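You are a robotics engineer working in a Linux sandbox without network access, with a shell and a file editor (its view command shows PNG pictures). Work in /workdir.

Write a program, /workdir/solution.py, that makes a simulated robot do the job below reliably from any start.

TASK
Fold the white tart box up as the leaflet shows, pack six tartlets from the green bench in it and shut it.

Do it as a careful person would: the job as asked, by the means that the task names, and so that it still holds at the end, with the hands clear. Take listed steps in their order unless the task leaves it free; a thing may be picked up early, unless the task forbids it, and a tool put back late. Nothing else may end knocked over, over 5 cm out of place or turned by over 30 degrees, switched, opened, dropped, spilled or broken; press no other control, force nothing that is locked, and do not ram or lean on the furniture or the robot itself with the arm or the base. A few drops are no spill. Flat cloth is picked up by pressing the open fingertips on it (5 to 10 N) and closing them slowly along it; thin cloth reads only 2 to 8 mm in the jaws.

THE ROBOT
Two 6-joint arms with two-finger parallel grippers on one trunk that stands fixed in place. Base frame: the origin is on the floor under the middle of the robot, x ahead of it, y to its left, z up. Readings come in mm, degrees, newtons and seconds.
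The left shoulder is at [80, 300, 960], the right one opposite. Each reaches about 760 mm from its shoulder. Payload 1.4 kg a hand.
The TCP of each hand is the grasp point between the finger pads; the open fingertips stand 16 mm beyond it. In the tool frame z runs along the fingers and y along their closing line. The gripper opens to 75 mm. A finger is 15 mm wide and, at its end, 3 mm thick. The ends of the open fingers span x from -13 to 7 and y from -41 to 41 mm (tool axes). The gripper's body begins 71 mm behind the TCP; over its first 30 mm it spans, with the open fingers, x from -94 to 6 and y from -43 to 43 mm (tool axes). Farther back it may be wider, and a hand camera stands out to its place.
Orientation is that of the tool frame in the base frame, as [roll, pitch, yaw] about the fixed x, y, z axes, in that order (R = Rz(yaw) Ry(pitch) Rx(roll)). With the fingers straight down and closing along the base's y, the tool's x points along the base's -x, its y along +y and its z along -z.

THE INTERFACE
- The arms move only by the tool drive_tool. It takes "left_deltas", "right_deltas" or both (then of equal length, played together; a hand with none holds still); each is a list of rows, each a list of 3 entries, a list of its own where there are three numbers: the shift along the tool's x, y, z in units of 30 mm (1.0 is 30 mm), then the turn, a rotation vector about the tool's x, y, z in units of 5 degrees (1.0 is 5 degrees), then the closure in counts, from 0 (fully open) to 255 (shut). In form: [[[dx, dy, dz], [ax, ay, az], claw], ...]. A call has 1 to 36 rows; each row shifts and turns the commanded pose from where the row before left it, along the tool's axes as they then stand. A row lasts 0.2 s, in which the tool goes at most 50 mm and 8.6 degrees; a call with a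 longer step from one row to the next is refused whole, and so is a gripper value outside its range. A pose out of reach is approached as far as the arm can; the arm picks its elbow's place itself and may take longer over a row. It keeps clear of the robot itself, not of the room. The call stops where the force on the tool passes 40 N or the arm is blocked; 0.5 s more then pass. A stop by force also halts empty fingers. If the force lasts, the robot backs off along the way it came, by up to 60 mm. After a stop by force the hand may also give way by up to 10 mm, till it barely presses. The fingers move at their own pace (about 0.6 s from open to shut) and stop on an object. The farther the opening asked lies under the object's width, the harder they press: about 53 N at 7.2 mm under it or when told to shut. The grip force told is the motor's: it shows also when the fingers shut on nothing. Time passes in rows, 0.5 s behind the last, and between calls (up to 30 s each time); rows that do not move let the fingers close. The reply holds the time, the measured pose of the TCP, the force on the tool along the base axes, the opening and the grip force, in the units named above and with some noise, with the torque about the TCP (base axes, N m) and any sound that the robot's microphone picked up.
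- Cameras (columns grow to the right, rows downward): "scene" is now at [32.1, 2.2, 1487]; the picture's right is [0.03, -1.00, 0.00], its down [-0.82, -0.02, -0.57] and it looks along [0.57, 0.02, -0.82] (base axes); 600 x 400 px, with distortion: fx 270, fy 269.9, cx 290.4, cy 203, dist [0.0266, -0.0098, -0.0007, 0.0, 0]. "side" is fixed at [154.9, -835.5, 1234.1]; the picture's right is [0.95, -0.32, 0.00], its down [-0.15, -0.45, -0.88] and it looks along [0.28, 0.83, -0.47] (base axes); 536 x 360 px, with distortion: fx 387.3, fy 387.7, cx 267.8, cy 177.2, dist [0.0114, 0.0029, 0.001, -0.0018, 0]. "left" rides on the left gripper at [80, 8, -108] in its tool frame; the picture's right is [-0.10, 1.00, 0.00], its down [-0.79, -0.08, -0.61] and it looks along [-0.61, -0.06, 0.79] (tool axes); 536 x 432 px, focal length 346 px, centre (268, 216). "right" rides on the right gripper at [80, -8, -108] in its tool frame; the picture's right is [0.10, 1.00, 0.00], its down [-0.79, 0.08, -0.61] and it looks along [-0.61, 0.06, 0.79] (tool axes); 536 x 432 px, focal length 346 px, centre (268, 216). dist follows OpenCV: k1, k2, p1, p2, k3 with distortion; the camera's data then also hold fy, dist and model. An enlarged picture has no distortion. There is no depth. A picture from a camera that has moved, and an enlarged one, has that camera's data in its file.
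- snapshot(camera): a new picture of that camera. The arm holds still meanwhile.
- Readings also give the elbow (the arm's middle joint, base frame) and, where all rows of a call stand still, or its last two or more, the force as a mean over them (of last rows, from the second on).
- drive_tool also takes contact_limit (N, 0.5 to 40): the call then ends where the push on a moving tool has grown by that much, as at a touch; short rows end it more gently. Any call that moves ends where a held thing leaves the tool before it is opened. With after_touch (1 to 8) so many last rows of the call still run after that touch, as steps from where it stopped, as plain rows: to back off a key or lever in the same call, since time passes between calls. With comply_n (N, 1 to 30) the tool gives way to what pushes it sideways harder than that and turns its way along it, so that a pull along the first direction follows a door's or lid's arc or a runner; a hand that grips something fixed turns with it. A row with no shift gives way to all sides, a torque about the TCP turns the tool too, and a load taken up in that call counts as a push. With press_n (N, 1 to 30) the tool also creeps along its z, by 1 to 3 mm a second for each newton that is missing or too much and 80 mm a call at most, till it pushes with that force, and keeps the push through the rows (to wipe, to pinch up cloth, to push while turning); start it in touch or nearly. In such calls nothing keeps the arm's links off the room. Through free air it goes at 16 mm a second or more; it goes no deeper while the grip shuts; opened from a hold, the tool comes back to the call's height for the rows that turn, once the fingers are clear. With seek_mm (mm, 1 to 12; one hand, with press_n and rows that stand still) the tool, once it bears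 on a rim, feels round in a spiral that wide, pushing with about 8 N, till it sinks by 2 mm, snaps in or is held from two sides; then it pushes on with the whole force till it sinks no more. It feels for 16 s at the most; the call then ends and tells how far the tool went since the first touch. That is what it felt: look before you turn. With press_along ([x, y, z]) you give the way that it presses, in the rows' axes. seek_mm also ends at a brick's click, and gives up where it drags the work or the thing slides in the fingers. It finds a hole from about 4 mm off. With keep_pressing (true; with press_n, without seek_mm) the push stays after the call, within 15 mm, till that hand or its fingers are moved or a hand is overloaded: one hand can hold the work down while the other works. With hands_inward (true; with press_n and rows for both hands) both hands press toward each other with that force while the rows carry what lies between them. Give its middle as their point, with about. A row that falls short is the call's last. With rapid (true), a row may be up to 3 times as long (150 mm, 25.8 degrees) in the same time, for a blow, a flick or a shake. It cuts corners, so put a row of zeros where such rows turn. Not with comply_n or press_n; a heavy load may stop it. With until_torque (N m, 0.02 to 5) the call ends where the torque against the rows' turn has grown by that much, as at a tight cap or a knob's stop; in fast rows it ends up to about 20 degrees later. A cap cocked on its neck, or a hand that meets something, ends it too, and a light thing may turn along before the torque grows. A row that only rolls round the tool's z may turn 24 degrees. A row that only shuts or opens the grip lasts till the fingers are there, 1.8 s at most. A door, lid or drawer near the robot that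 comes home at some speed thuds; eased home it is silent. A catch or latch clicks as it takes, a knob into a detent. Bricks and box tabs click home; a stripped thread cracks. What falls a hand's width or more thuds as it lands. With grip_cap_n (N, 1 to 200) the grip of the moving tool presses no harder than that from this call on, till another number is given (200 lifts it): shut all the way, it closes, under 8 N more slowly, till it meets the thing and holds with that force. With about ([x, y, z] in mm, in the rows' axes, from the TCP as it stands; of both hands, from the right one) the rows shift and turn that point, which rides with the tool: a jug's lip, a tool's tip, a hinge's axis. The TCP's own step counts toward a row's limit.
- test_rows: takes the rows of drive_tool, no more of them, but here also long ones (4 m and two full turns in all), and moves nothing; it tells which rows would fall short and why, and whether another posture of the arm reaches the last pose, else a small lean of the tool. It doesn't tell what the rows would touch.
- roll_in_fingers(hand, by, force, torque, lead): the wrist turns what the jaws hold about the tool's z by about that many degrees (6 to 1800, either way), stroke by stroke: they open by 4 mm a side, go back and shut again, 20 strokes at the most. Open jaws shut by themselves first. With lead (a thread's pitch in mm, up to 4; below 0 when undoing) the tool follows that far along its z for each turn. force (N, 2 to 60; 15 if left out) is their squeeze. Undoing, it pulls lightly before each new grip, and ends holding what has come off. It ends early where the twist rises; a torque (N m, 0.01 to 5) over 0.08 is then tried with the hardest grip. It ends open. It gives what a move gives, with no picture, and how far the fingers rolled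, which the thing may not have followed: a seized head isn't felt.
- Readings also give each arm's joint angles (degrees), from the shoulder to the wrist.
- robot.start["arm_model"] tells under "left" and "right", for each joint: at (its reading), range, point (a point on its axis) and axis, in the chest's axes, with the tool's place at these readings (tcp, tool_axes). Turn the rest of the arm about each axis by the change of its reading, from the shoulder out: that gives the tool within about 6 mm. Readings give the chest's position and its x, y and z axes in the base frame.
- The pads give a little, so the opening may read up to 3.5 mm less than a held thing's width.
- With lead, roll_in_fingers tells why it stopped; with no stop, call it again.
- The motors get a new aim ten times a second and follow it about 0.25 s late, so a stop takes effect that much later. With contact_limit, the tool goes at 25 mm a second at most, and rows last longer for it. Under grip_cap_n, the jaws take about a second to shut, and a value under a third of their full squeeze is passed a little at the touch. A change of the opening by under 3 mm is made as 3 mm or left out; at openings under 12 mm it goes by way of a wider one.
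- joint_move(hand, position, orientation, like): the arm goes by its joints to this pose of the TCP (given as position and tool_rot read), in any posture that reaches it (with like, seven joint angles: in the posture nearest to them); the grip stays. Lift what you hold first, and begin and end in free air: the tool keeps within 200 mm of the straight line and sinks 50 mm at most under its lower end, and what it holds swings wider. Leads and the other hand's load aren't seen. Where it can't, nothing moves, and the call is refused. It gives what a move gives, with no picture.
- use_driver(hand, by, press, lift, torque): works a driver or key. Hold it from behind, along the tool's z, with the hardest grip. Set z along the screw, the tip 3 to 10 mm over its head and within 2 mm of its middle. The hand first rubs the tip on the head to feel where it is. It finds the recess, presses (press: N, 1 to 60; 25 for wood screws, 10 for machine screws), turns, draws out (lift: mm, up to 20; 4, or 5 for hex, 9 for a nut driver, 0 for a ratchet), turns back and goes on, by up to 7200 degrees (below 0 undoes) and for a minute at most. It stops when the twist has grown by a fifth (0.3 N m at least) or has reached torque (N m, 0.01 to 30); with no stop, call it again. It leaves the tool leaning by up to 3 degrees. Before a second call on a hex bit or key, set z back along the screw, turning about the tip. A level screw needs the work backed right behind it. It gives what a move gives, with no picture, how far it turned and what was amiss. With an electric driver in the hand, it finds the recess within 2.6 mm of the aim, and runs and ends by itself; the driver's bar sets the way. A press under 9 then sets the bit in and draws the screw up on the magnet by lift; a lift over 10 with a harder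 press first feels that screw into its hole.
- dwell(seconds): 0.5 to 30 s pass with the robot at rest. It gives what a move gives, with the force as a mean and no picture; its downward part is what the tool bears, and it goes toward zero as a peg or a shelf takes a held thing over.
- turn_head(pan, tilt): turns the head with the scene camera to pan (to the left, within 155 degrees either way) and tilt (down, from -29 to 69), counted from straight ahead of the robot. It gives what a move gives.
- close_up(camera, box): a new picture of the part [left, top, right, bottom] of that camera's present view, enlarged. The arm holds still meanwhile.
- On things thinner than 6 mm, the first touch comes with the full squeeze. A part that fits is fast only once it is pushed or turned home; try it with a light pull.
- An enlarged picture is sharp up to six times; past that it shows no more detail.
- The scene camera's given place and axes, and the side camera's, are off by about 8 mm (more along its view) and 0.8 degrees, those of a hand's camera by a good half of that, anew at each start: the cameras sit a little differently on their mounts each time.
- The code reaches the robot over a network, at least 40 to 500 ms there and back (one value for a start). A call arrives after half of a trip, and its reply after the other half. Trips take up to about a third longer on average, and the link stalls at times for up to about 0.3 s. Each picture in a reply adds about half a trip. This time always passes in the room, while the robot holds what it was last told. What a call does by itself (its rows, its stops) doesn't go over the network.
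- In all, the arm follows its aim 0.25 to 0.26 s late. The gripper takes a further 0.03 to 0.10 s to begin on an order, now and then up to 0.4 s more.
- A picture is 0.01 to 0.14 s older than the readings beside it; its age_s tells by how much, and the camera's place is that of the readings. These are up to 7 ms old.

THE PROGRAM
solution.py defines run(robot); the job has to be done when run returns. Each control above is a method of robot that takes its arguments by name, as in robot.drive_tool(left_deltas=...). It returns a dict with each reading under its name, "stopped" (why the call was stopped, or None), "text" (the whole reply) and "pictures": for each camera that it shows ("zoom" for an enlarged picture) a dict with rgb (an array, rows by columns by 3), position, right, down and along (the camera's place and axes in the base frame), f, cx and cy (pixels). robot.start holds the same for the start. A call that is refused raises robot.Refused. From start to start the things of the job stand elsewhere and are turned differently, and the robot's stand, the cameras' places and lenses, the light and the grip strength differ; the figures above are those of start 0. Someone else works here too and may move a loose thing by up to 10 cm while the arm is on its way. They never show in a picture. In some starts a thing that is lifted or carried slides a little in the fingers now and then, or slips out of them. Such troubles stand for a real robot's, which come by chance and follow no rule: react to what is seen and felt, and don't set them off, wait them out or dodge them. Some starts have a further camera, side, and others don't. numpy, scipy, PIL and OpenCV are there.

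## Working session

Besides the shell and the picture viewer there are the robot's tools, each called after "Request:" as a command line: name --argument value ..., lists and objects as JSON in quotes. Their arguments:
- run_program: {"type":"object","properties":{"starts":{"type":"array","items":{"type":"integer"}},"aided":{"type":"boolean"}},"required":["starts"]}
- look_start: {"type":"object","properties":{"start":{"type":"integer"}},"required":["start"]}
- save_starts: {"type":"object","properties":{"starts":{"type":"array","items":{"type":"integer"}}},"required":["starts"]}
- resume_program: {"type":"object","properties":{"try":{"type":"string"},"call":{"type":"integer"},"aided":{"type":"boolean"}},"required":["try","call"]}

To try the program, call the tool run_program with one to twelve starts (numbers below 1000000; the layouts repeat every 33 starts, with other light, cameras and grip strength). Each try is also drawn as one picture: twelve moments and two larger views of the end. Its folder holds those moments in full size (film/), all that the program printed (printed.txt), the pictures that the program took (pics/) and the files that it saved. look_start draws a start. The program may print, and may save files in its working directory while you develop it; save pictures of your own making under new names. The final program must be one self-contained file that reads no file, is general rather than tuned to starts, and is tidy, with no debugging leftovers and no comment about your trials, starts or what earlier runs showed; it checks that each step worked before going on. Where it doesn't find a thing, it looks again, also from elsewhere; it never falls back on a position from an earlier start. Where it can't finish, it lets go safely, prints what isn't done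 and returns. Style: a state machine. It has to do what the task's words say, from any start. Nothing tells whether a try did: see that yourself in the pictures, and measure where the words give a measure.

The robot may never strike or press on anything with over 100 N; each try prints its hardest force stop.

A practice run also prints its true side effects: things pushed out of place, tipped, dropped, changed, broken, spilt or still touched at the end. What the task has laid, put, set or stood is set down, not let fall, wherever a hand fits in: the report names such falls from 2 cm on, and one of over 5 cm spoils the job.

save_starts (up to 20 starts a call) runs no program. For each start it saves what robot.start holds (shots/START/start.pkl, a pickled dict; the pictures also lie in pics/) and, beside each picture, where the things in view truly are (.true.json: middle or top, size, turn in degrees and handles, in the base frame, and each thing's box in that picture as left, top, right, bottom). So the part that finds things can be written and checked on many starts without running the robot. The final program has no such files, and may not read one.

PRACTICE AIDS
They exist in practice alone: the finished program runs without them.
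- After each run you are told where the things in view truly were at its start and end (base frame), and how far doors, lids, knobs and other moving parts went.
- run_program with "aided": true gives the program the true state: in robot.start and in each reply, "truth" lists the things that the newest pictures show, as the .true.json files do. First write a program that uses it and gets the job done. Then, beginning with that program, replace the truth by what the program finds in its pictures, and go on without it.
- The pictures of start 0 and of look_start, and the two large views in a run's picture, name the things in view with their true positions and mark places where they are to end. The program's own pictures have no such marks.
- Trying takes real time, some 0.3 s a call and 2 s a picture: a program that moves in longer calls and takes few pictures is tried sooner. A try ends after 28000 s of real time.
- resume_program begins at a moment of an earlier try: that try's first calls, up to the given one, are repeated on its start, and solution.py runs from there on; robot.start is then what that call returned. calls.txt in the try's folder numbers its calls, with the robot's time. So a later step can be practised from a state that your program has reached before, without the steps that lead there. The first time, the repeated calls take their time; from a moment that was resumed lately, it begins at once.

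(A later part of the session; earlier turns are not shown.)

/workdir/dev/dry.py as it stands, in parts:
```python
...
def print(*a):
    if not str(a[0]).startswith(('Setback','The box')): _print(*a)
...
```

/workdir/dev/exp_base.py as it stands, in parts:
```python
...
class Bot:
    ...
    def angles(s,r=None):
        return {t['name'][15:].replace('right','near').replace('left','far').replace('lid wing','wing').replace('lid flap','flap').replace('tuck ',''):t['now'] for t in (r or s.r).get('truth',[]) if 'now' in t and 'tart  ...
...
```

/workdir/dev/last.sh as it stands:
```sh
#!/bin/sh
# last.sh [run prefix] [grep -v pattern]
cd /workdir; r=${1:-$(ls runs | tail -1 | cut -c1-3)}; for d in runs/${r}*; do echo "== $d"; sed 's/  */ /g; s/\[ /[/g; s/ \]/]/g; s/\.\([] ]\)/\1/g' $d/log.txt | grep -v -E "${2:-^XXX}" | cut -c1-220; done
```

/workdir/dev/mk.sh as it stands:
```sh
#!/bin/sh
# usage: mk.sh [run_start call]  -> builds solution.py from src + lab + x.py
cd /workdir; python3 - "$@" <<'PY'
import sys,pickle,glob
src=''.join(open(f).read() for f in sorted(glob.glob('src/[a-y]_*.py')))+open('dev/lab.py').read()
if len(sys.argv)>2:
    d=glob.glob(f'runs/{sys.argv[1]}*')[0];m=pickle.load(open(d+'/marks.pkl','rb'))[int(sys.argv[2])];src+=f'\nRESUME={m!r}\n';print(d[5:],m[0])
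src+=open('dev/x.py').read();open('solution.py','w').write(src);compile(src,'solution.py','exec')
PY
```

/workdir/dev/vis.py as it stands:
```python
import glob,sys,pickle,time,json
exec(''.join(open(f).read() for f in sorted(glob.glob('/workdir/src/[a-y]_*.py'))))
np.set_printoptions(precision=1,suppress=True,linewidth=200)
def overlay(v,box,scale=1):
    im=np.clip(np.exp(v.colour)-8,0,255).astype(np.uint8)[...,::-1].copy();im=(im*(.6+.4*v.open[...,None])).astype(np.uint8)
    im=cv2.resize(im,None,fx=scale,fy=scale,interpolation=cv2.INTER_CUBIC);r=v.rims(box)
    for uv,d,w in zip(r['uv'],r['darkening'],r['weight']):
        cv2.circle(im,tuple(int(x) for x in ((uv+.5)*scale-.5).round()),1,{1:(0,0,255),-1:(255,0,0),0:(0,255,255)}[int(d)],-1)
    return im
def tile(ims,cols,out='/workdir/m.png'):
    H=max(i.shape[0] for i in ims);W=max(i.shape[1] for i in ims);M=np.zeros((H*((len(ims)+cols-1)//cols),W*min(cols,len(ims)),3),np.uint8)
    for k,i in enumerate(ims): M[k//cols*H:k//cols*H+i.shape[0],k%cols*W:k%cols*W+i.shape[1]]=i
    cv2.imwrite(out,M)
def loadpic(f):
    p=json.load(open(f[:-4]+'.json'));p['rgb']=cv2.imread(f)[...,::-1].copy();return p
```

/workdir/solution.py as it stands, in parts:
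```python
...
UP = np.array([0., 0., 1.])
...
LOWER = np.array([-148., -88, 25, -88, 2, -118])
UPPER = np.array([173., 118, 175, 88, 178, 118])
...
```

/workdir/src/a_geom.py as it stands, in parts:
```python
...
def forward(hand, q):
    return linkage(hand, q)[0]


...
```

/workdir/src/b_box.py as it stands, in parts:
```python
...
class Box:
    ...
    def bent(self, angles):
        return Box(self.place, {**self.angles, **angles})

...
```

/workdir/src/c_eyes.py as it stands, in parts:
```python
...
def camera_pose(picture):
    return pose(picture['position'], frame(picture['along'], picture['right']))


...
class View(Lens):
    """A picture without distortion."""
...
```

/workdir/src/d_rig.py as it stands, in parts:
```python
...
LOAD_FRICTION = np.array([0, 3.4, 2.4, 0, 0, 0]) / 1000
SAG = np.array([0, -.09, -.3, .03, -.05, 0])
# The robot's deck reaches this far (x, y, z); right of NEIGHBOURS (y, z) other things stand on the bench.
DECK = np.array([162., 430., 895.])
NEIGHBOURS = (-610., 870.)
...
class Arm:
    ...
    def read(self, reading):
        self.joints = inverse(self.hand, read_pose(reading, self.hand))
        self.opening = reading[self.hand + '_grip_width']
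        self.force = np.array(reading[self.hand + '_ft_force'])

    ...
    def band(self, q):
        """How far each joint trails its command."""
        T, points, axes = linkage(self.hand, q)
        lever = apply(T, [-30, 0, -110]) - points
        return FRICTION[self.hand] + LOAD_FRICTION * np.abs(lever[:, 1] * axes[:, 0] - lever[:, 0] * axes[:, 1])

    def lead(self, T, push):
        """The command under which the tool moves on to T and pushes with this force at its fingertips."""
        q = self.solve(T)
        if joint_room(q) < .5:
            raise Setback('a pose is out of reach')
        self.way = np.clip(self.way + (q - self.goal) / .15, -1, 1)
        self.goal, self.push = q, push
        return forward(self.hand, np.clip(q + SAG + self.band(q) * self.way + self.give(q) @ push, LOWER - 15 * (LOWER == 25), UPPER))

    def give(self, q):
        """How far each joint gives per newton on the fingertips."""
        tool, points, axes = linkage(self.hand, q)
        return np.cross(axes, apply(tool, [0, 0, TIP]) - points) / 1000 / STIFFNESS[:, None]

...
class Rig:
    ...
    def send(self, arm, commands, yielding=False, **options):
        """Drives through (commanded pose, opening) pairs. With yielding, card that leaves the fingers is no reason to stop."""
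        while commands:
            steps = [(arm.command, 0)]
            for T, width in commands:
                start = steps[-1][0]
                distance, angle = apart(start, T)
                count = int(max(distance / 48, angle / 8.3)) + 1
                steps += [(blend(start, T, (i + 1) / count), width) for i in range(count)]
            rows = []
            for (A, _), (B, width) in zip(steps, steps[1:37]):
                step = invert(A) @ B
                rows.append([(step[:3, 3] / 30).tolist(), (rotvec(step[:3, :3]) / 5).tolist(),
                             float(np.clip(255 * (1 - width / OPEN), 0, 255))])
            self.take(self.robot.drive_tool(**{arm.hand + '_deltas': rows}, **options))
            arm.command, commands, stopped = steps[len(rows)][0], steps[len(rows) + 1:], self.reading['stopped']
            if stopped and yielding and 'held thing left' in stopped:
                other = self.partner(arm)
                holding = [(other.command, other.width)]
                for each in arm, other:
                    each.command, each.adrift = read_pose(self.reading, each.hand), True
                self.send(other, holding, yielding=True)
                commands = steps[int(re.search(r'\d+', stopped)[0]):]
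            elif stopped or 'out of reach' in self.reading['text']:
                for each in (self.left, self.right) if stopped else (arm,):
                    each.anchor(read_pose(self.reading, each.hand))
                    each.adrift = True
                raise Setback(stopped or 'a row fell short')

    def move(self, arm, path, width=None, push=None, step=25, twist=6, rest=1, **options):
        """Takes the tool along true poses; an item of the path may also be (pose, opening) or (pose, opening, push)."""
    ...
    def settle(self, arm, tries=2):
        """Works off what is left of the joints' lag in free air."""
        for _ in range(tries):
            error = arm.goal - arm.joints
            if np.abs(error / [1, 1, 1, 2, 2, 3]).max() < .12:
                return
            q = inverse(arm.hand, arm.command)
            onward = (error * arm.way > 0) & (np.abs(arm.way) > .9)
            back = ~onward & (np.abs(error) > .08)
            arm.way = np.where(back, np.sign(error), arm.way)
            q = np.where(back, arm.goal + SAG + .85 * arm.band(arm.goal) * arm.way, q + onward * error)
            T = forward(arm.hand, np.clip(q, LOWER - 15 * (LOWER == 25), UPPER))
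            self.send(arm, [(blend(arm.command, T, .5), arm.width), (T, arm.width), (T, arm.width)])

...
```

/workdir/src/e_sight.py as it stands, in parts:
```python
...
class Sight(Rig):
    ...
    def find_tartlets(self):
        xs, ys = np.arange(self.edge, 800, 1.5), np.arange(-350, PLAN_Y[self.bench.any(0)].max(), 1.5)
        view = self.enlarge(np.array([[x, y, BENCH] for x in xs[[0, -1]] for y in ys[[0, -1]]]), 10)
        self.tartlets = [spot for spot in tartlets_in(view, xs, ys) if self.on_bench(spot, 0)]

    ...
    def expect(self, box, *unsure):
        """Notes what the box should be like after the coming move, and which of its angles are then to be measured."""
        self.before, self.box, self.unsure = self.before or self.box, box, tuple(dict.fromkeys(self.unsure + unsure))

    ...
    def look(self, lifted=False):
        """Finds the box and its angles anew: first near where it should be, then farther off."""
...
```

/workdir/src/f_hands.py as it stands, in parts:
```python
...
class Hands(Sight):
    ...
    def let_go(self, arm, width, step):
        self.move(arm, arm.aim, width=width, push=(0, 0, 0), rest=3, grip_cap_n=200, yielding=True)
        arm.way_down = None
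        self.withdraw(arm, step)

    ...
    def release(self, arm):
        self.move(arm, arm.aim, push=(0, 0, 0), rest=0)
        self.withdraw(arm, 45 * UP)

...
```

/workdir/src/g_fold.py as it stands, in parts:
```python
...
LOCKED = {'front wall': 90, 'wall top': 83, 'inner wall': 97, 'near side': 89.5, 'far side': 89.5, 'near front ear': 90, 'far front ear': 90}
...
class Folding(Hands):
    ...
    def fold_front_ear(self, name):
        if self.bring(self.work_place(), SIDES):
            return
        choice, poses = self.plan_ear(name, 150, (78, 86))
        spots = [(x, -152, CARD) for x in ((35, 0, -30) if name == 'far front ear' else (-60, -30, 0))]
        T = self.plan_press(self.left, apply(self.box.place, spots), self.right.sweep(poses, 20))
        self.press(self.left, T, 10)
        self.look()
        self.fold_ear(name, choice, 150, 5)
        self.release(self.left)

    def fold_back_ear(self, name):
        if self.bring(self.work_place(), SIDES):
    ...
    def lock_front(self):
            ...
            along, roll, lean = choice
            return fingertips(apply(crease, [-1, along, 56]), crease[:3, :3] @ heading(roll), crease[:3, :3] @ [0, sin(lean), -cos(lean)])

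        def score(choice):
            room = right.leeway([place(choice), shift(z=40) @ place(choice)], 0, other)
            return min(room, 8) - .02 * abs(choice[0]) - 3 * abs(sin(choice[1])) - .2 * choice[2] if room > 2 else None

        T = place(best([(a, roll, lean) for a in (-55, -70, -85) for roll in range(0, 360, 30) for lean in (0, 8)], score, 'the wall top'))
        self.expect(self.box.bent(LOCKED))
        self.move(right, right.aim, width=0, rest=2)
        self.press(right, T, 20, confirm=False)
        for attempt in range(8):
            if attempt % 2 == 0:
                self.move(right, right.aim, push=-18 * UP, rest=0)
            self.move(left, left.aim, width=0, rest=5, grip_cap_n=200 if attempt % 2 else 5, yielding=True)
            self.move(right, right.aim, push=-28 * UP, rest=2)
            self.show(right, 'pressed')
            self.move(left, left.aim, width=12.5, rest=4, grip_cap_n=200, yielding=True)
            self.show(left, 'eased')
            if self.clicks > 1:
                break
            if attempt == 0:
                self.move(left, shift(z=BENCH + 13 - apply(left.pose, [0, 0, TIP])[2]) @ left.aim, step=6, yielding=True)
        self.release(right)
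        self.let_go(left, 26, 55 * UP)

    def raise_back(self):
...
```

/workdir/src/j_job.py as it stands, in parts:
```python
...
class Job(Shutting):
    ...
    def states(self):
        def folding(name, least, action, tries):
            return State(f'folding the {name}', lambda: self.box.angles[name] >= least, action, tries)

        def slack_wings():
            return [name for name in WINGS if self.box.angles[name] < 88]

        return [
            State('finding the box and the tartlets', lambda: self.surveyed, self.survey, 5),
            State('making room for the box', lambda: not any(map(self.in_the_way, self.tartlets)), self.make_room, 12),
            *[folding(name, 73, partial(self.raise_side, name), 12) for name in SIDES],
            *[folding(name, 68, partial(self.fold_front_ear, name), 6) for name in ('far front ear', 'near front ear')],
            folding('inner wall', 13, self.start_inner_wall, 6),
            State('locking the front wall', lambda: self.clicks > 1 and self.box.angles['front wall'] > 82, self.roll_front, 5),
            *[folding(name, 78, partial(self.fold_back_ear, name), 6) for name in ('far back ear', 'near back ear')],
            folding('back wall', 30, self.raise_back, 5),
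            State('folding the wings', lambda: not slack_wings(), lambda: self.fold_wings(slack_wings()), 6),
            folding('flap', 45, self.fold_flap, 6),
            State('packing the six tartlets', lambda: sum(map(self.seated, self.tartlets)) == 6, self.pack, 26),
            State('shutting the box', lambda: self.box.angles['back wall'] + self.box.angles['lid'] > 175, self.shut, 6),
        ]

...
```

```bash
cd /workdir; python3 - <<'E'
s=open('src/d_rig.py').read()
s=s.replace("for each in (self.left, self.right) if stopped else (arm,):","for each in self.left, self.right:")
s=s.replace("return forward(self.hand, np.clip(q + SAG + self.band(q) * self.way + self.give(q) @ push, LOWER - 15 * (LOWER == 25), UPPER))",
 "return forward(self.hand, np.clip(q + SAG + self.band(q) * self.way + self.give(q) @ push, *COMMAND_RANGE))")
s=s.replace("np.clip(q, LOWER - 15 * (LOWER == 25), UPPER)","np.clip(q, *COMMAND_RANGE)")
s=s.replace("SAG = np.array([0, -.09, -.3, .03, -.05, 0])\n","SAG = np.array([0, -.09, -.3, .03, -.05, 0])\nCOMMAND_RANGE = (LOWER + [.4, .4, -5, .4, .4, .4], UPPER - .4)\n")
open('src/d_rig.py','w').write(s)
s=open('src/g_fold.py').read()
s=s.replace("""        self.expect(self.box.bent(LOCKED))
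        self.move(right, right.aim, width=0, rest=2)
""","""        slack = self.box
        self.expect(self.box.bent(LOCKED))
        self.move(right, right.aim, width=0, rest=2)
""")
s=s.replace("""        self.release(right)
        self.let_go(left, 26, 55 * UP)
""","""        self.before = slack
        self.release(right)
        self.let_go(left, 26 if self.clicks > 1 else 50, 55 * UP)

    def locked(self):
        return self.clicks > 1 and self.box.angles['front wall'] > 76
""")
open('src/g_fold.py','w').write(s)
s=open('src/j_job.py').read()
s=s.replace("lambda: self.clicks > 1 and self.box.angles['front wall'] > 82, self.roll_front","self.locked, self.roll_front")
s=s.replace("""            self.look()
            self.find_tartlets()
""","""            self.look()
            self.find_tartlets()
            if self.locked():
                self.box = self.box.bent(LOCKED)
""")
open('src/j_job.py','w').write(s)
E
dev/mk.sh 084_start6 250
```

```text
084_start6 250
```

Request:
resume_program --try "084_start6" --call 250 --aided true

```text
start 6: the program ran to its end; ended at 1282 s after 331 calls; force stops 0; side effects: tartlet broken; picture: runs/088_start6/film.png
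truly, at the start (base frame, mm): white tart box middle [472.0, -89.0, 751.0], turned -171.0 degrees; tartlet middle [462.0, 275.0, 760.0], turned 12.0 degrees; white tart box inside top [472.0, -91.0, 753.0], turned -171.0 degrees; tartlet middle [560.0, 267.0, 760.0], turned 112.0 degrees; tartlet middle [615.0, 168.0, 760.0], turned 75.0 degrees; tartlet middle [357.0, 287.0, 760.0], turned -39.0 degrees; tartlet middle [474.0, 149.0, 760.0], turned -3.0 degrees; tartlet middle [373.0, 141.0, 760.0], turned -82.0 degrees; white tart box right front ear middle [328.0, -6.0, 751.0], turned to -0.0 degrees (shut 90.0, open 0.0); white tart box right side middle [345.0, -110.0, 751.0], turned to 0.0 degrees (shut 90.0, open 0.0); white tart box right back ear middle [362.0, -212.0, 751.0], turned to 0.0 degrees (shut 90.0, open 0.0); white tart box front wall middle [455.0, 13.0, 751.0], turned to -0.0 degrees (shut 90.0, open 0.0); white tart box wall top middle [451.0, 41.0, 751.0], turned to -0.0 degrees (shut 90.0, open 0.0); white tart box inner wall middle [447.0, 68.0, 751.0], turned to -0.0 degrees (shut 90.0, open 0.0); white tart box back wall middle [489.0, -192.0, 751.0], turned to -0.0 degrees (shut 90.0, open 0.0); white tart box right lid wing middle [388.0, -311.0, 751.0], turned to 0.0 degrees (shut 90.0, open 0.0)
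truly, at the end (base frame, mm): white tart box middle [426.0, -165.0, 751.0], turned 168.0 degrees; tartlet middle [422.0, -225.0, 762.0], turned -69.0 degrees; white tart box inside top [426.0, -167.0, 753.0], turned 168.0 degrees; tartlet middle [478.0, -197.0, 763.0], turned 180.0 degrees; tartlet middle [366.0, -180.0, 762.0], turned 42.0 degrees; tartlet middle [431.0, -188.0, 770.0], turned -2.0 degrees; tartlet middle [415.0, -161.0, 775.0], turned 170.0 degrees; tartlet middle [429.0, -121.0, 763.0], turned 8.0 degrees; white tart box lid flap middle [377.0, -399.0, 885.0], turned to 58.6 degrees (shut 90.0, open 0.0); white tart box right lid wing middle [294.0, -313.0, 840.0], turned to 92.5 degrees (shut 90.0, open 0.0); white tart box lid middle [389.0, -341.0, 823.0], turned to -1.0 degrees (shut 90.0, open 0.0); forked post middle [370.0, -680.0, 793.0], turned -90.0 degrees; white tart box left lid wing middle [487.0, -353.0, 840.0], turned to 91.8 degrees (shut 90.0, open 0.0); white tart box right back ear middle [335.0, -224.0, 776.0], turned to 89.5 degrees (shut 90.0, open 0.0); white tart box back wall middle [406.0, -262.0, 766.0], turned to 36.0 degrees (shut 90.0, open 0.0); forked post middle [370.0, -750.0, 793.0], turned -90.0 degrees
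truly, parts that move: white tart box right front ear turns from 90 (shut) to 0 (open) degrees: -0 at the start, -14.3 to 149.9 on the way, 89.6 at the end; white tart box right side turns from 90 (shut) to 0 (open) degrees: 0 at the start, 0 to 142.9 on the way, 89.9 at the end; white tart box right back ear turns from 90 (shut) to 0 (open) degrees: 0 at the start, -14.6 to 154.1 on the way, 89.5 at the end; white tart box front wall turns from 90 (shut) to 0 (open) degrees: -0 at the start, -0.8 to 90.9 on the way, 89.6 at the end; white tart box wall top turns from 90 (shut) to 0 (open) degrees: -0 at the start, -0.2 to 82.5 on the way, 77.2 at the end; white tart box inner wall turns from 90 (shut) to 0 (open) degrees: -0 at the start, -0 to 110.5 on the way, 101.7 at the end; white tart box back wall turns from 90 (shut) to 0 (open) degrees: -0 at the start, -1.4 to 88.8 on the way, 36 at the end; white tart box right lid wing turns from 90 (shut) to 0 (open) degrees: 0 at the start, -0.3 to 154.7 on the way, 92.5 at the end
Setback in locking the front wall: a row fell short
Setback in packing the six tartlets: no hand can bring another tartlet to the box
Setback in packing the six tartlets: no hand can bring another tartlet to the box
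Setback in packing the six tartlets: no hand can bring another tartlet to the box
```

```bash
cd /workdir; dev/last.sh 088
```

```text
== runs/088_start6
roll 21 10.0
hold (0, -28, 1) 9.4
 conf252 0.43 [374 -214] 180 e [1 1 0] 
 > hold r tips [-127 2 8] [-53 2 -1] err [1 3 -2] F [0 2 18] w 74.5 g 0 box[386 -212] y180 t0 
 look257 0.42 [374 -214] 180 e [1 1 0] 
 > up l tips [31 -105 46] [32 -86 74] err [-13 1 4] F [2 -8 5] w 33.9 g 0 box[386 -213] y181 t0 fw=76 wt=7 iw=32
 > roll l tips [28 -88 38] [29 -57 71] err [-15 3 7] F [-1 -5 -1] w 45.6 g 0 box[386 -214] y182 t0 fw=91 wt=14 iw=46
 > roll l tips [27 -88 40] [29 -48 62] err [-15 3 11] F [5 -10 6] w 45.6 g 0 box[386 -214] y182 t0 fw=91 wt=28 iw=50
 > roll l tips [28 -83 38] [30 -38 49] err [-14 10 7] F [-2 -2 6] w 45.9 g 1 box[386 -214] y182 t0 fw=90 wt=50 iw=51
 > roll l tips [35 -85 28] [36 -42 29] err [-9 8 -3] F [3 -11 3] w 43.1 g 1 box[386 -214] y182 t0 fw=87 wt=70 iw=60
 !! stopped in row 2 (left hand): the held thing left the tool; the commanded pose is now the measured one
 !! stopped in row 2 (left hand): the held thing left the tool; the commanded pose is now the measured one
 !! stopped in row 2 (left hand): the held thing left the tool; the commanded pose is now the measured one
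 > pinch l tips [32 -78 32] [32 -66 32] err [-10 6 0] F [-4 10 -3] w 12.3 g 60 box[385 -214] y182 t0 fw=90 wt=73 iw=97
@287 squeezed t=573/63
 > press r tips [-84 -76 45] err [7 2 -10] F [1 -1 21] w 0.0 g 46 box[382 -213] y181 t1 fw=90 wt=70 iw=110
 !! heard: click, click
 !! right hand out of reach, approached as far as the arm can: row 2 (row 2: the arm would meet the other arm; short by 10.0 mm and 2.0 degrees)
SETBACK a row fell short ['roll_front:1431', 'lock_front:1455'] box[382 -213] y181 t0 fw=90 wt=80 iw=100
 !! left hand out of reach, approached as far as the arm can: row 2 (row 2: the arm would meet the other arm; short by 8.0 mm and 0.0 degrees)
 look306 0.44 [368 -216] 180 e [0 -0 -1] fw=90(90) wt=59(81) iw=109(98)
@307 locking the front wall t=604/103
far back ear -13.2 (0, 90, -1, 0) 9.2
grip left ('near side', -35, -30, -1) 10.8
 conf309 0.43 [368 -215] 180 e [0 -0 -1] 
 > pinch l tips [105 -37 29] err [1 -0 -3] F [1 -1 5] w 2.0 g 60 box[383 -214] y181 t0 
 look315 0.43 [370 -216] 180 e [0 0 -1] 
 > pinch r tips [-110 116 30] err [-1 -1 -0] F [-2 1 4] w 2.2 g 60 box[384 -214] y181 t0 
 > top r tips [-86 39 32] err [-0 -0 2] F [-6 -1 -1] w 2.0 g 60 box[384 -214] y181 t0 fs=89 fbe=156
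 look332 0.44 [372 -217] 180 e [0 0 -1] fs=89(89) fbe=90(89)
@333 folding the far back ear t=674/202
near back ear -1.3 (0, 90, -1, 0) 9.2
grip left ('far side', 35, 50, 1) 10.2
 conf335 0.43 [372 -217] 180 e [0 0 -1] 
 > pinch l tips [-103 -32 31] err [1 2 -0] F [9 -9 5] w 2.0 g 60 box[387 -215] y181 t0 
 look341 0.44 [375 -218] 180 e [1 -0 -0] 
 > pinch r tips [107 117 31] err [2 1 0] F [3 4 4] w 2.0 g 60 box[389 -216] y181 t0 
 > top r tips [89 37 31] err [0 -1 1] F [-4 0 -1] w 2.0 g 60 box[389 -216] y181 t0 ns=90 nbe=154
 look357 0.44 [376 -218] 181 e [0 0 0] ns=89(90) nbe=90(89)
@358 folding the near back ear t=735/287
back (120, 'far side', 30, -1) 6.6
 conf360 0.42 [376 -218] 181 e [0 0 0] 
 > pinch r tips [-102 -2 33] err [0 -1 4] F [6 2 6] w 2.2 g 60 box[390 -216] y181 t0 
 ~moved [5 41] drive_tool ['raise_back:1492']
 > top r tips [-100 2 -31] err [-4 6 -4] F [6 3 2] w 2.0 g 60 box[395 -175] y181 t89 bw=89
 ~moved [-1 -42] drive_tool ['raise_back:1495']
 look372 0.36 [382 -219] 181 e [1 0 -1] bw=38(39)
@373 folding the back wall t=786/349
far wing (0, 0, -38, -82, -1) 9.2
near wing (0, 0, 38, 82, 1) 9.2
grip left ('front wall', 18, 30, 1) 10.9
 conf375 0.32 [382 -219] 181 e [1 0 -1] 
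 > pinch l tips [17 -79 30] [17 -70 30] err [1 1 -2] F [-2 2 5] w 8.7 g 60 box[394 -216] y182 t0 
 ~moved [54 59] drive_tool ['fold_wings:1549', 'carry:1175']
 look382 0.34 [437 -160] 125 e [1 0 -0] 
far wing (0, 0, -38, -82, -1) 9.2
 > pinch r tips [-130 203 99] err [-2 0 -1] F [0 3 3] w 2.0 g 60 box[448 -157] y126 t15 
 > top r tips [-65 198 104] err [2 -1 -2] F [-1 -3 2] w 2.0 g 60 box[449 -157] y127 t15 fw=154
 look396 0.34 [436 -160] 125 e [0 0 -0] iw=96(100) fw=91(92)
near wing (0, 0, 38, 82, 1) 9.2
 > pinch r tips [128 205 95] err [-1 0 -0] F [2 4 3] w 2.0 g 60 box[447 -157] y126 t15 
 > top r tips [73 200 105] err [-1 1 -2] F [-0 -1 3] w 2.2 g 60 box[448 -157] y126 t15 nw=155
 look410 0.32 [435 -159] 125 e [1 -0 0] iw=96(101) nw=95(92)
 ~moved [-35 6] drive_tool ['fold_wings:1554', 'carry:1175']
 look415 0.35 [402 -151] 168 e [1 1 -0] iw=96(101)
@416 folding the wings t=942/585
flap (0, 0, 0, -25, -1) 10.0
grip left ('front wall', 0, 50, 1) 10.5
 conf418 0.33 [402 -151] 168 e [1 0 -0] wt=83(78)
 > pinch l tips [0 -81 29] [0 -72 29] err [2 0 -2] F [-0 1 5] w 8.7 g 60 box[413 -149] y169 t0 
 look424 0.34 [402 -151] 168 e [1 1 -0] wt=83(78) iw=97(102)
flap (0, 0, 0, -25, -1) 10.0
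 > pinch r tips [-1 257 129] err [-2 2 -1] F [-3 9 -0] w 2.0 g 60 box[414 -149] y169 t0 
 > top r tips [-0 219 128] err [-2 -1 -1] F [4 7 2] w 2.0 g 60 box[415 -148] y169 t0 f=108
 look440 0.38 [403 -152] 168 e [1 0 0] wt=82(77) iw=96(102) f=59(59)
@441 folding the flap t=986/642
transfer left 31 [351.4 284.1] -3.1 [397.2 -178.7] -24.8
 sight [351.4 284.1] [-0.3 0.5]
 > picked l tips [145 -438 8] [138 -398 8] err [-0 -1 -0] F [1 1 3] w 40.6 g 7 box[414 -150] y168 t0 
 > set l tips [-5 6 12] [3 45 12] err [3 -2 -1] F [7 -7 5] w 40.0 g 5 box[415 -150] y168 t0 
 look458 0.38 [403 -152] 168 e [1 1 0] wt=82(77) iw=96(102)
transfer right 16 [366.2 139.3] 55.1 [453.9 -191] -44.5
 sight [366.2 139.3] [3.6 10.7]
 > picked r tips [117 -298 5] [79 -283 5] err [1 -0 -2] F [1 5 4] w 40.9 g 8 box[415 -150] y168 t0 
 > set r tips [-73 11 10] [-52 45 10] err [-2 1 -1] F [0 -1 4] w 40.3 g 5 box[415 -150] y168 t0 
 look475 0.38 [404 -152] 168 e [1 1 -1] wt=82(77) iw=96(102)
transfer left 8 [456.7 270.9] -4.2 [354.2 -109.3] -64.3
 sight [456.7 270.9] [0.5 2.4]
 > picked l tips [32 -450 9] [27 -410 9] err [-2 -2 3] F [-2 1 1] w 41.2 g 3 box[416 -150] y169 t0 
 > set l tips [43 -47 10] [76 -22 10] err [3 -3 0] F [-2 0 5] w 41.2 g 4 box[416 -150] y169 t0 
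 look492 0.37 [405 -151] 168 e [1 0 0] wt=82(77) iw=96(102)
transfer right 0 [353.8 -96.6] -65.3 [342.3 -165.4] 25.5
 sight [353.8 -96.6] [-4.2 -2.1]
 > picked r tips [47 -53 8] [81 -27 8] err [0 -1 0] F [0 2 -0] w 42.3 g 3 box[416 -148] y168 t0 
 > set r tips [70 9 8] [44 42 8] err [0 -2 -1] F [-1 -0 4] w 42.3 g 3 box[416 -148] y168 t0 
 look509 0.38 [405 -150] 167 e [1 1 0] wt=82(77) iw=96(102)
transfer left 31 [465.9 145.7] -20.8 [399.1 -176.1] -24.5
 sight [465.9 145.7] [2.1 1.4]
 > picked l tips [-5 -325 9] [1 -284 9] err [-1 0 1] F [8 0 2] w 41.4 g 4 box[416 -148] y168 t0 
 > set l tips [-11 7 22] [-2 47 22] err [-2 1 9] F [-1 -1 5] w 41.2 g 2 box[416 -148] y168 t0 
 look526 0.38 [404 -155] 167 e [1 1 -0] wt=82(77) iw=96(102)
transfer left 8 [554 261.1] -4.5 [354.1 -111.6] -64.5
 sight [554 261.1] [4.1 3.2]
 > picked l tips [-64 -467 9] [-70 -426 8] err [-5 -2 3] F [-8 -0 -0] w 41.2 g 4 box[415 -153] y168 t0 
 > set l tips [42 -45 10] [75 -19 9] err [1 -1 -0] F [-0 0 3] w 41.2 g 3 box[416 -152] y168 t0 
 look542 0.37 [404 -154] 167 e [1 1 -0] wt=82(77) iw=96(102)
transfer right 0 [352.9 -98.9] -65.5 [398 -180.4] 19.5
 sight [352.9 -98.9] [-3.9 -2.2]
 > picked r tips [47 -52 9] [80 -27 8] err [-1 0 1] F [1 1 0] w 42.3 g 3 box[416 -151] y168 t0 
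 ~moved [9 -14] drive_tool ['pack:1713', 'transfer:1686']
 > set r tips [22 -3 25] [-0 32 25] err [-1 -1 16] F [1 -1 12] w 42.0 g 3 box[425 -165] y168 t0 
 look559 0.38 [414 -169] 167 e [1 1 0] wt=82(77) iw=96(102)
transfer left 24 [607.2 162.1] -14.1 [420.3 -138.7] -80.6
 sight [607.2 162.1] [8.3 1.4]
 > picked l tips [-130 -392 7] [-129 -350 7] err [-1 -1 -0] F [-3 0 2] w 41.2 g 4 box[425 -167] y168 t0 
 > set l tips [-17 -35 10] [22 -20 11] err [4 1 -1] F [1 -1 3] w 41.2 g 4 box[425 -166] y168 t0 
 look576 0.39 [414 -167] 167 e [1 1 -0] wt=82(77) iw=96(102)
SETBACK no hand can bring another tartlet to the box ['pack:1714'] box[426 -165] y168 t0 
 look578 0.39 [414 -167] 167 e [1 1 0] wt=82(77) iw=96(102)
SETBACK no hand can bring another tartlet to the box ['pack:1714'] box[426 -165] y168 t0 
 look580 0.39 [414 -167] 167 e [1 1 0] wt=82(77) iw=96(102)
SETBACK no hand can bring another tartlet to the box ['pack:1714'] box[426 -165] y168 t0 
FAILED SystemExit('patience') ['trouble:1923']
```

View /workdir/runs/088_start6/film.png

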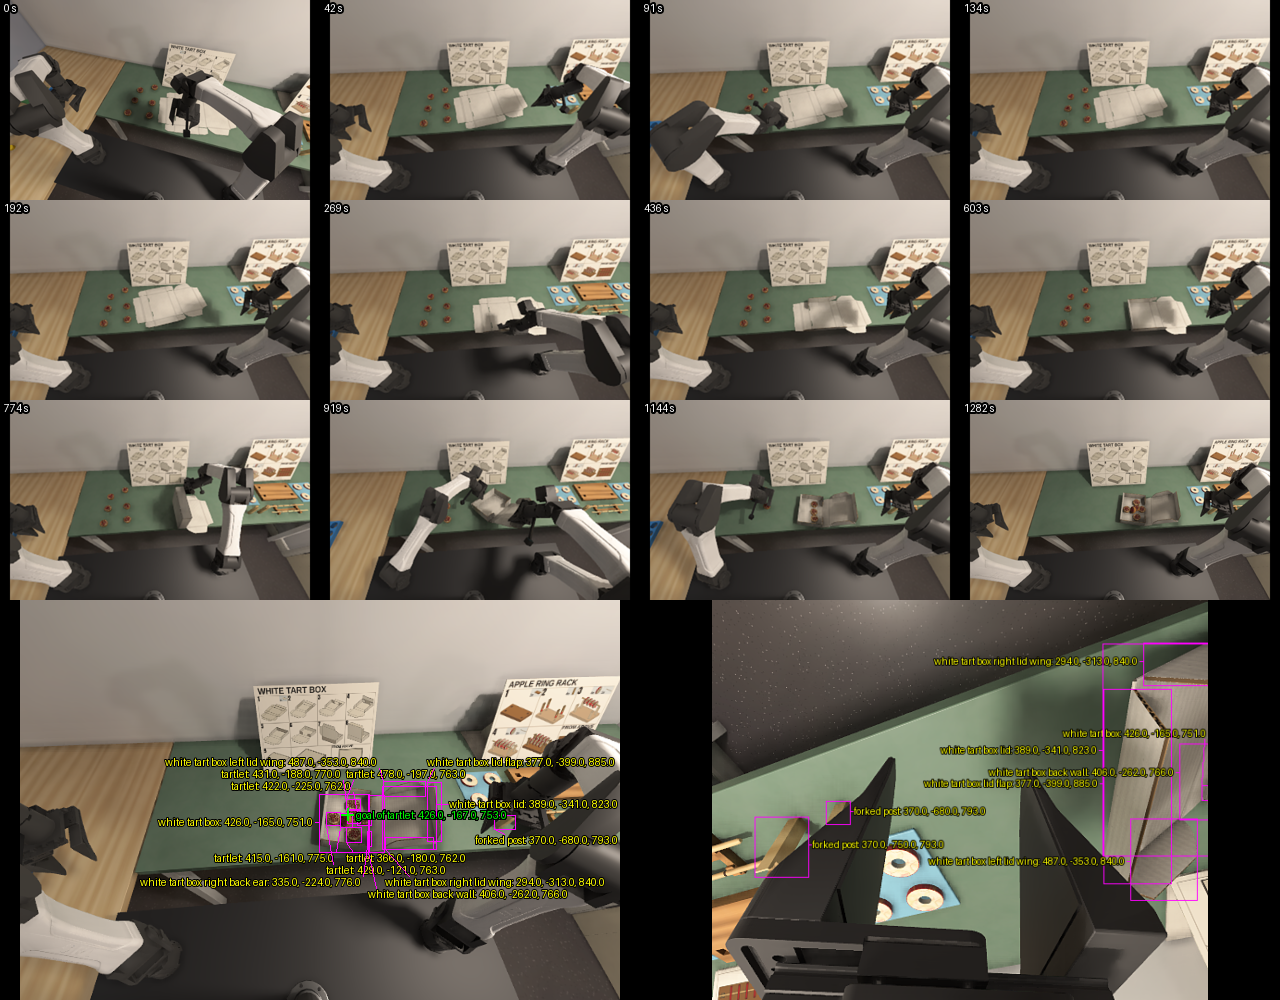

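```bash
cd /workdir; ls runs/088_start6/pics | tail -42 | tr '\n' ' '; cat dev/mont.py; grep -h -A12 '"tartlet"' shots/6/pics/*scene.true.json | head -30 | tr -d '\n ' 
```

```text
549_zoom.json 549_zoom.png 550_zoom.json 550_zoom.png 554_right.json 554_right.png 566_zoom.json 566_zoom.png 567_zoom.json 567_zoom.png 572_left.json 572_left.png 584_zoom.json 584_zoom.png 585_zoom.json 585_zoom.png 589_left.json 589_left.png 601_zoom.json 601_zoom.png 602_zoom.json 602_zoom.png 606_right.json 606_right.png 618_zoom.json 618_zoom.png 619_zoom.json 619_zoom.png 623_left.json 623_left.png 636_zoom.json 636_zoom.png 637_zoom.json 637_zoom.png 638_zoom.json 638_zoom.png 639_zoom.json 639_zoom.png 640_zoom.json 640_zoom.png 641_zoom.json 641_zoom.png import sys,glob
from PIL import Image, ImageDraw
def mont(files,out='/workdir/m.png',cols=3,w=None):
    ims=[Image.open(f).convert('RGB') for f in files]
    if w: ims=[m.resize((w,int(m.height*w/m.width)),Image.LANCZOS) for m in ims]
    W=max(m.width for m in ims);H=max(m.height for m in ims)
    cols=min(cols,len(ims))
    M=Image.new('RGB',(W*cols,H*((len(ims)+cols-1)//cols)))
    for i,(m,f) in enumerate(zip(ims,files)):
        ImageDraw.Draw(m).text((3,3),f.split('/')[-1],fill=(255,255,0)); M.paste(m,((i%cols)*W,(i//cols)*H))
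    M.save(out)
if __name__=='__main__':
    cols=int(sys.argv[1]); w=int(sys.argv[2]) or None
    mont(sys.argv[3:],cols=cols,w=w)
{"time_s":0.0,"things":[{"name":"whitetartbox","centre":[472.0,-89.0,751.0],"size":[208.0,158.0,3.0],"yaw":-171.0,"tilt":0,"foot_top_z":[750.0,753.0],"box":[327,196,377,254]},{"name":"tartlet","centre":[462.0,275.0,760.0],"size":[49.0,49.0,19.0],"yaw":12.0,"tilt":0,"foot_top_z":[750.0,769.0],"box":[243,194,257,207]},{"name":"whitetartboxinside","top":[472.0,-91.0,753.0],"size":[181.0,121.0],"yaw":-171.0},{"name":"tartlet","centre":[560.0,267.0,760.0],"size":[49.0,49.0,19.0],"yaw":112.0,"tilt":0,"foot_top_z":[750.0,769.0],"box":[254,174,267,187]},{"name":"tartlet","centre":[615.0,168.0,760.0],"size":[49.0,49.0,19.0],"yaw":75.0,"tilt":0,"foot_top_z":[750.0,769.0],"box":[283,169,295,181]},{"name":"tartlet","centre":[357.0,287.0,760.0],"size":[49.0,49.0,19.0],"yaw":-39.0,"tilt":0,"foot_top_z":[750.0,769.0],"box":[229,219,243,232]},{"name":"tartlet","centre":[474.0,149.0,760.0],"size":[49.0,49.0,19.0],"yaw":-3.0,"tilt":0,"foot_top_z":[750.0,769.0],"box":[278,200,291,212]},{"name":"tartlet","centre":[373.0,141.0,760.0],"size":[49.0,49.0,19.0],"yaw":-82.0,"tilt":0,"foot_top_z":[750.0,769.0],"box":[271,224,286,238]},{"name":"whitetartboxrightfrontear","centre":[328.0,-6.0,751.0],"handles":[[329.0,17.0,751.0]],"moves":"turns","axis":[0.99,0.16,0.0],"pivot":[332.0,-35.0,751.0],"now":-0.0,"shut_open":[90.0,0.0],"box":[309,248,329,264]},{"name":"whitetartboxrightside","centre":[345.0,-110.0,751.0],"moves":"turns","axis":[-0.16,0.99,0.0],"pivot":[369.0,-106.0,751.0],"now":0.0,"shut_open":[90.0,0.0],"box":[328,249,378,269]},{"name":"whitetartboxrightbackear","centre":[362.0,-212.0,751.0],"handles":[[369.0,-232.0,751.0]],"moves":"turns","axis":[-0.99,-0.16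,0.0],"pivot":[356.0,-185.0,751.0],"now":0.0,"shut_open":[90.0,0.0],"box":[376,255,396,270]},{"name":"whitetartboxfrontwall","centre":[455.0,13.0,751.0],"moves":"turns","axis":[0.99,0.16,0.0],"pivot":[459.0,-11.0,751.0],"now":-0.0,"shut_open":[90.0,0.0],"box":[313,195,328,250]},{"name":"whitetartboxwalltop","centre":[451.0,41.0,751.0],"moves":"turns","axis":[0.99,0.16,0.0],"pivot":[452.0,37.0,751.0],"now":-0.0,"shut_open":[90.0,0.0],"box":[311,196,315,247]},{"name":"whitetartboxinnerwall","centre":[447.0,68.0,751.0],"handles":[[444.0,84.0,751.0]],"moves":"turns","axis":[0.99,0.16,0.0],"pivot":[451.0,44.0,751.0],"now":-0.0,"shut_open":[90.0,0.0],"box":[296,195,313,247]},{"name":"whitetartboxbackwall","centre":[489.0,-192.0,751.0],"moves":"turns","axis":[-0.99,-0.16,0.0],"pivot":[485.0,-167.0,751.0],"now":-0.0,"shut_open":[90.0,0.0],"box":[372,200,394,256]},{"name":"whitetartboxrightlidwing","centre":[388.0,-311.0,751.0],"handles":[[376.0,-324.0,751.0]],"moves":"turns","axis":[-0.16,0.99,0.0],"pivot":[406.0,-305.0,751.0],"now":0.0,"shut_open":[90.0,0.0],"box":[395,254,439,271]}]}
```

```bash
cd /workdir; python3 - <<'E'
import glob
from PIL import Image
fs=sorted(glob.glob('runs/088_start6/pics/*.png'))
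fs=[f for f in fs if int(f.split('/')[-1][:3])>495]
print([(f.split('/')[-1],Image.open(f).size) for f in fs][:14])
E
P=runs/088_start6/pics; python3 dev/mont.py 3 430 $P/549_zoom.png $P/550_zoom.png $P/554_right.png $P/566_zoom.png $P/567_zoom.png $P/572_left.png $P/601_zoom.png $P/602_zoom.png $P/606_right.png
```

```text
[('496_zoom.png', (600, 396)), ('500_left.png', (536, 432)), ('514_zoom.png', (600, 396)), ('515_zoom.png', (600, 396)), ('519_right.png', (536, 432)), ('531_zoom.png', (600, 396)), ('532_zoom.png', (600, 396)), ('536_left.png', (536, 432)), ('549_zoom.png', (600, 396)), ('550_zoom.png', (600, 396)), ('554_right.png', (536, 432)), ('566_zoom.png', (600, 396)), ('567_zoom.png', (600, 396)), ('572_left.png', (536, 432))]
```

View /workdir/m.png

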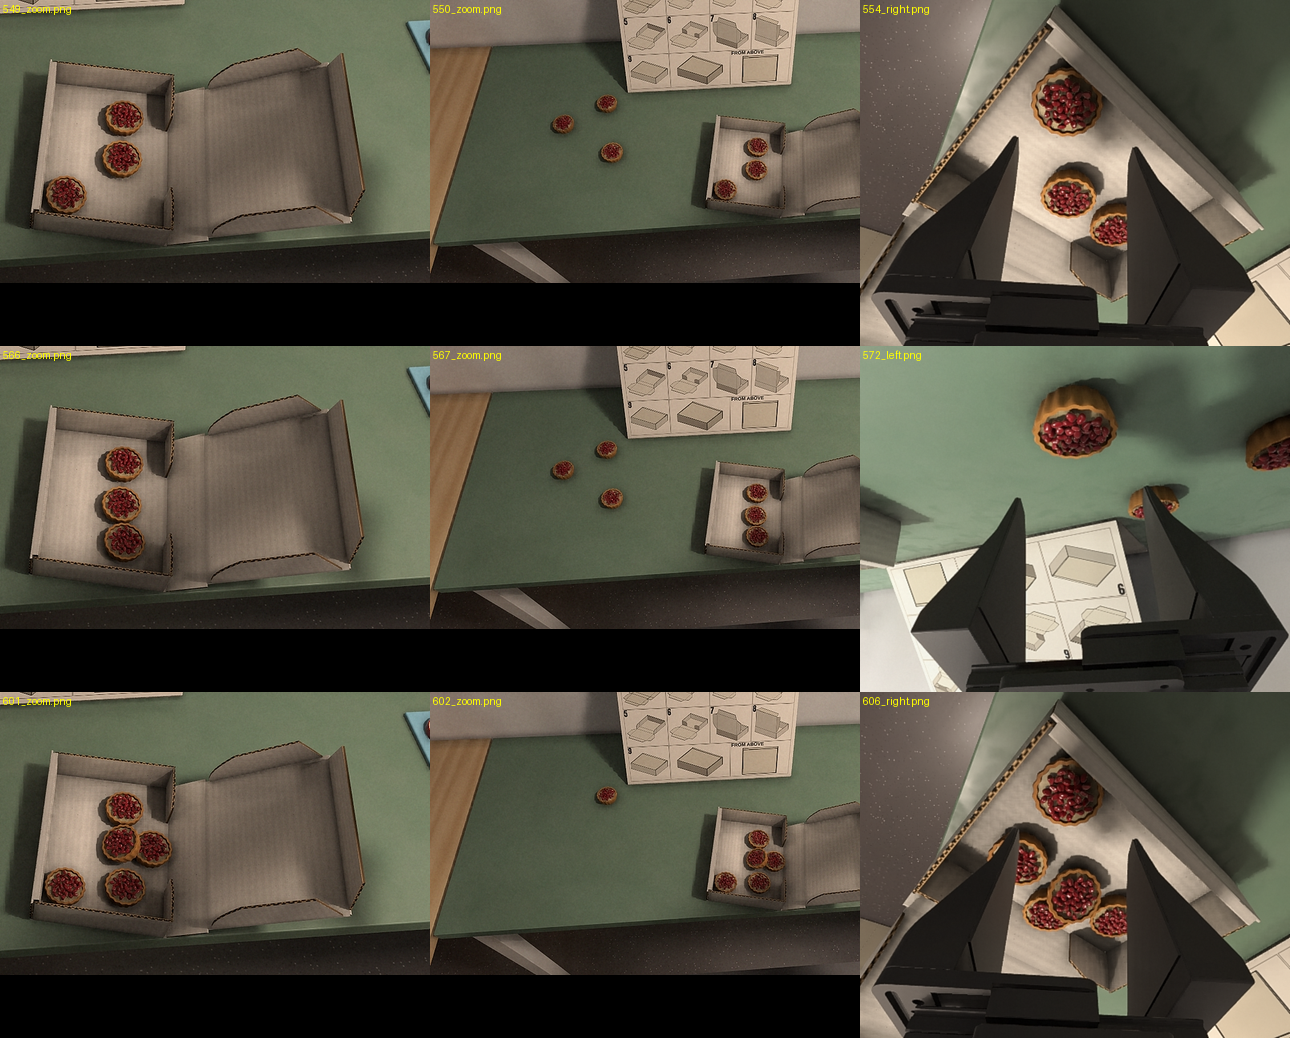

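```bash
cd /workdir; cat > dev/t.py <<'E'
exec(open('/workdir/dev/vis.py').read())
P='/workdir/runs/088_start6/pics/'
fs=sorted(glob.glob(P+'*_left.png')+glob.glob(P+'*_right.png'));fs=[f for f in fs if int(f.split('/')[-1][:3])>480]
print([f.split('/')[-1] for f in fs])
ims=[]
for f in fs[:5]+[P+'566_zoom.png']:
    p=loadpic(f);v=View(p,camera_pose(p));r,g,b=v.colour.transpose(2,0,1)
    c=(slice(0,240),slice(130,400)) if 'zoom' not in f else (slice(80,320),slice(20,290))
    a=p['rgb'][c][...,::-1];f1=np.clip((r-g)[c]*200+50,0,255).astype(np.uint8);f2=np.clip((r-b)[c]*150+50,0,255).astype(np.uint8)
    ims.append(np.vstack([a,cv2.applyColorMap(f1,cv2.COLORMAP_TURBO),cv2.applyColorMap(f2,cv2.COLORMAP_TURBO)]))
tile(ims,6)
E
python3 dev/t.py
```

```text
['500_left.png', '519_right.png', '536_left.png', '554_right.png', '572_left.png', '589_left.png', '606_right.png', '623_left.png']
```

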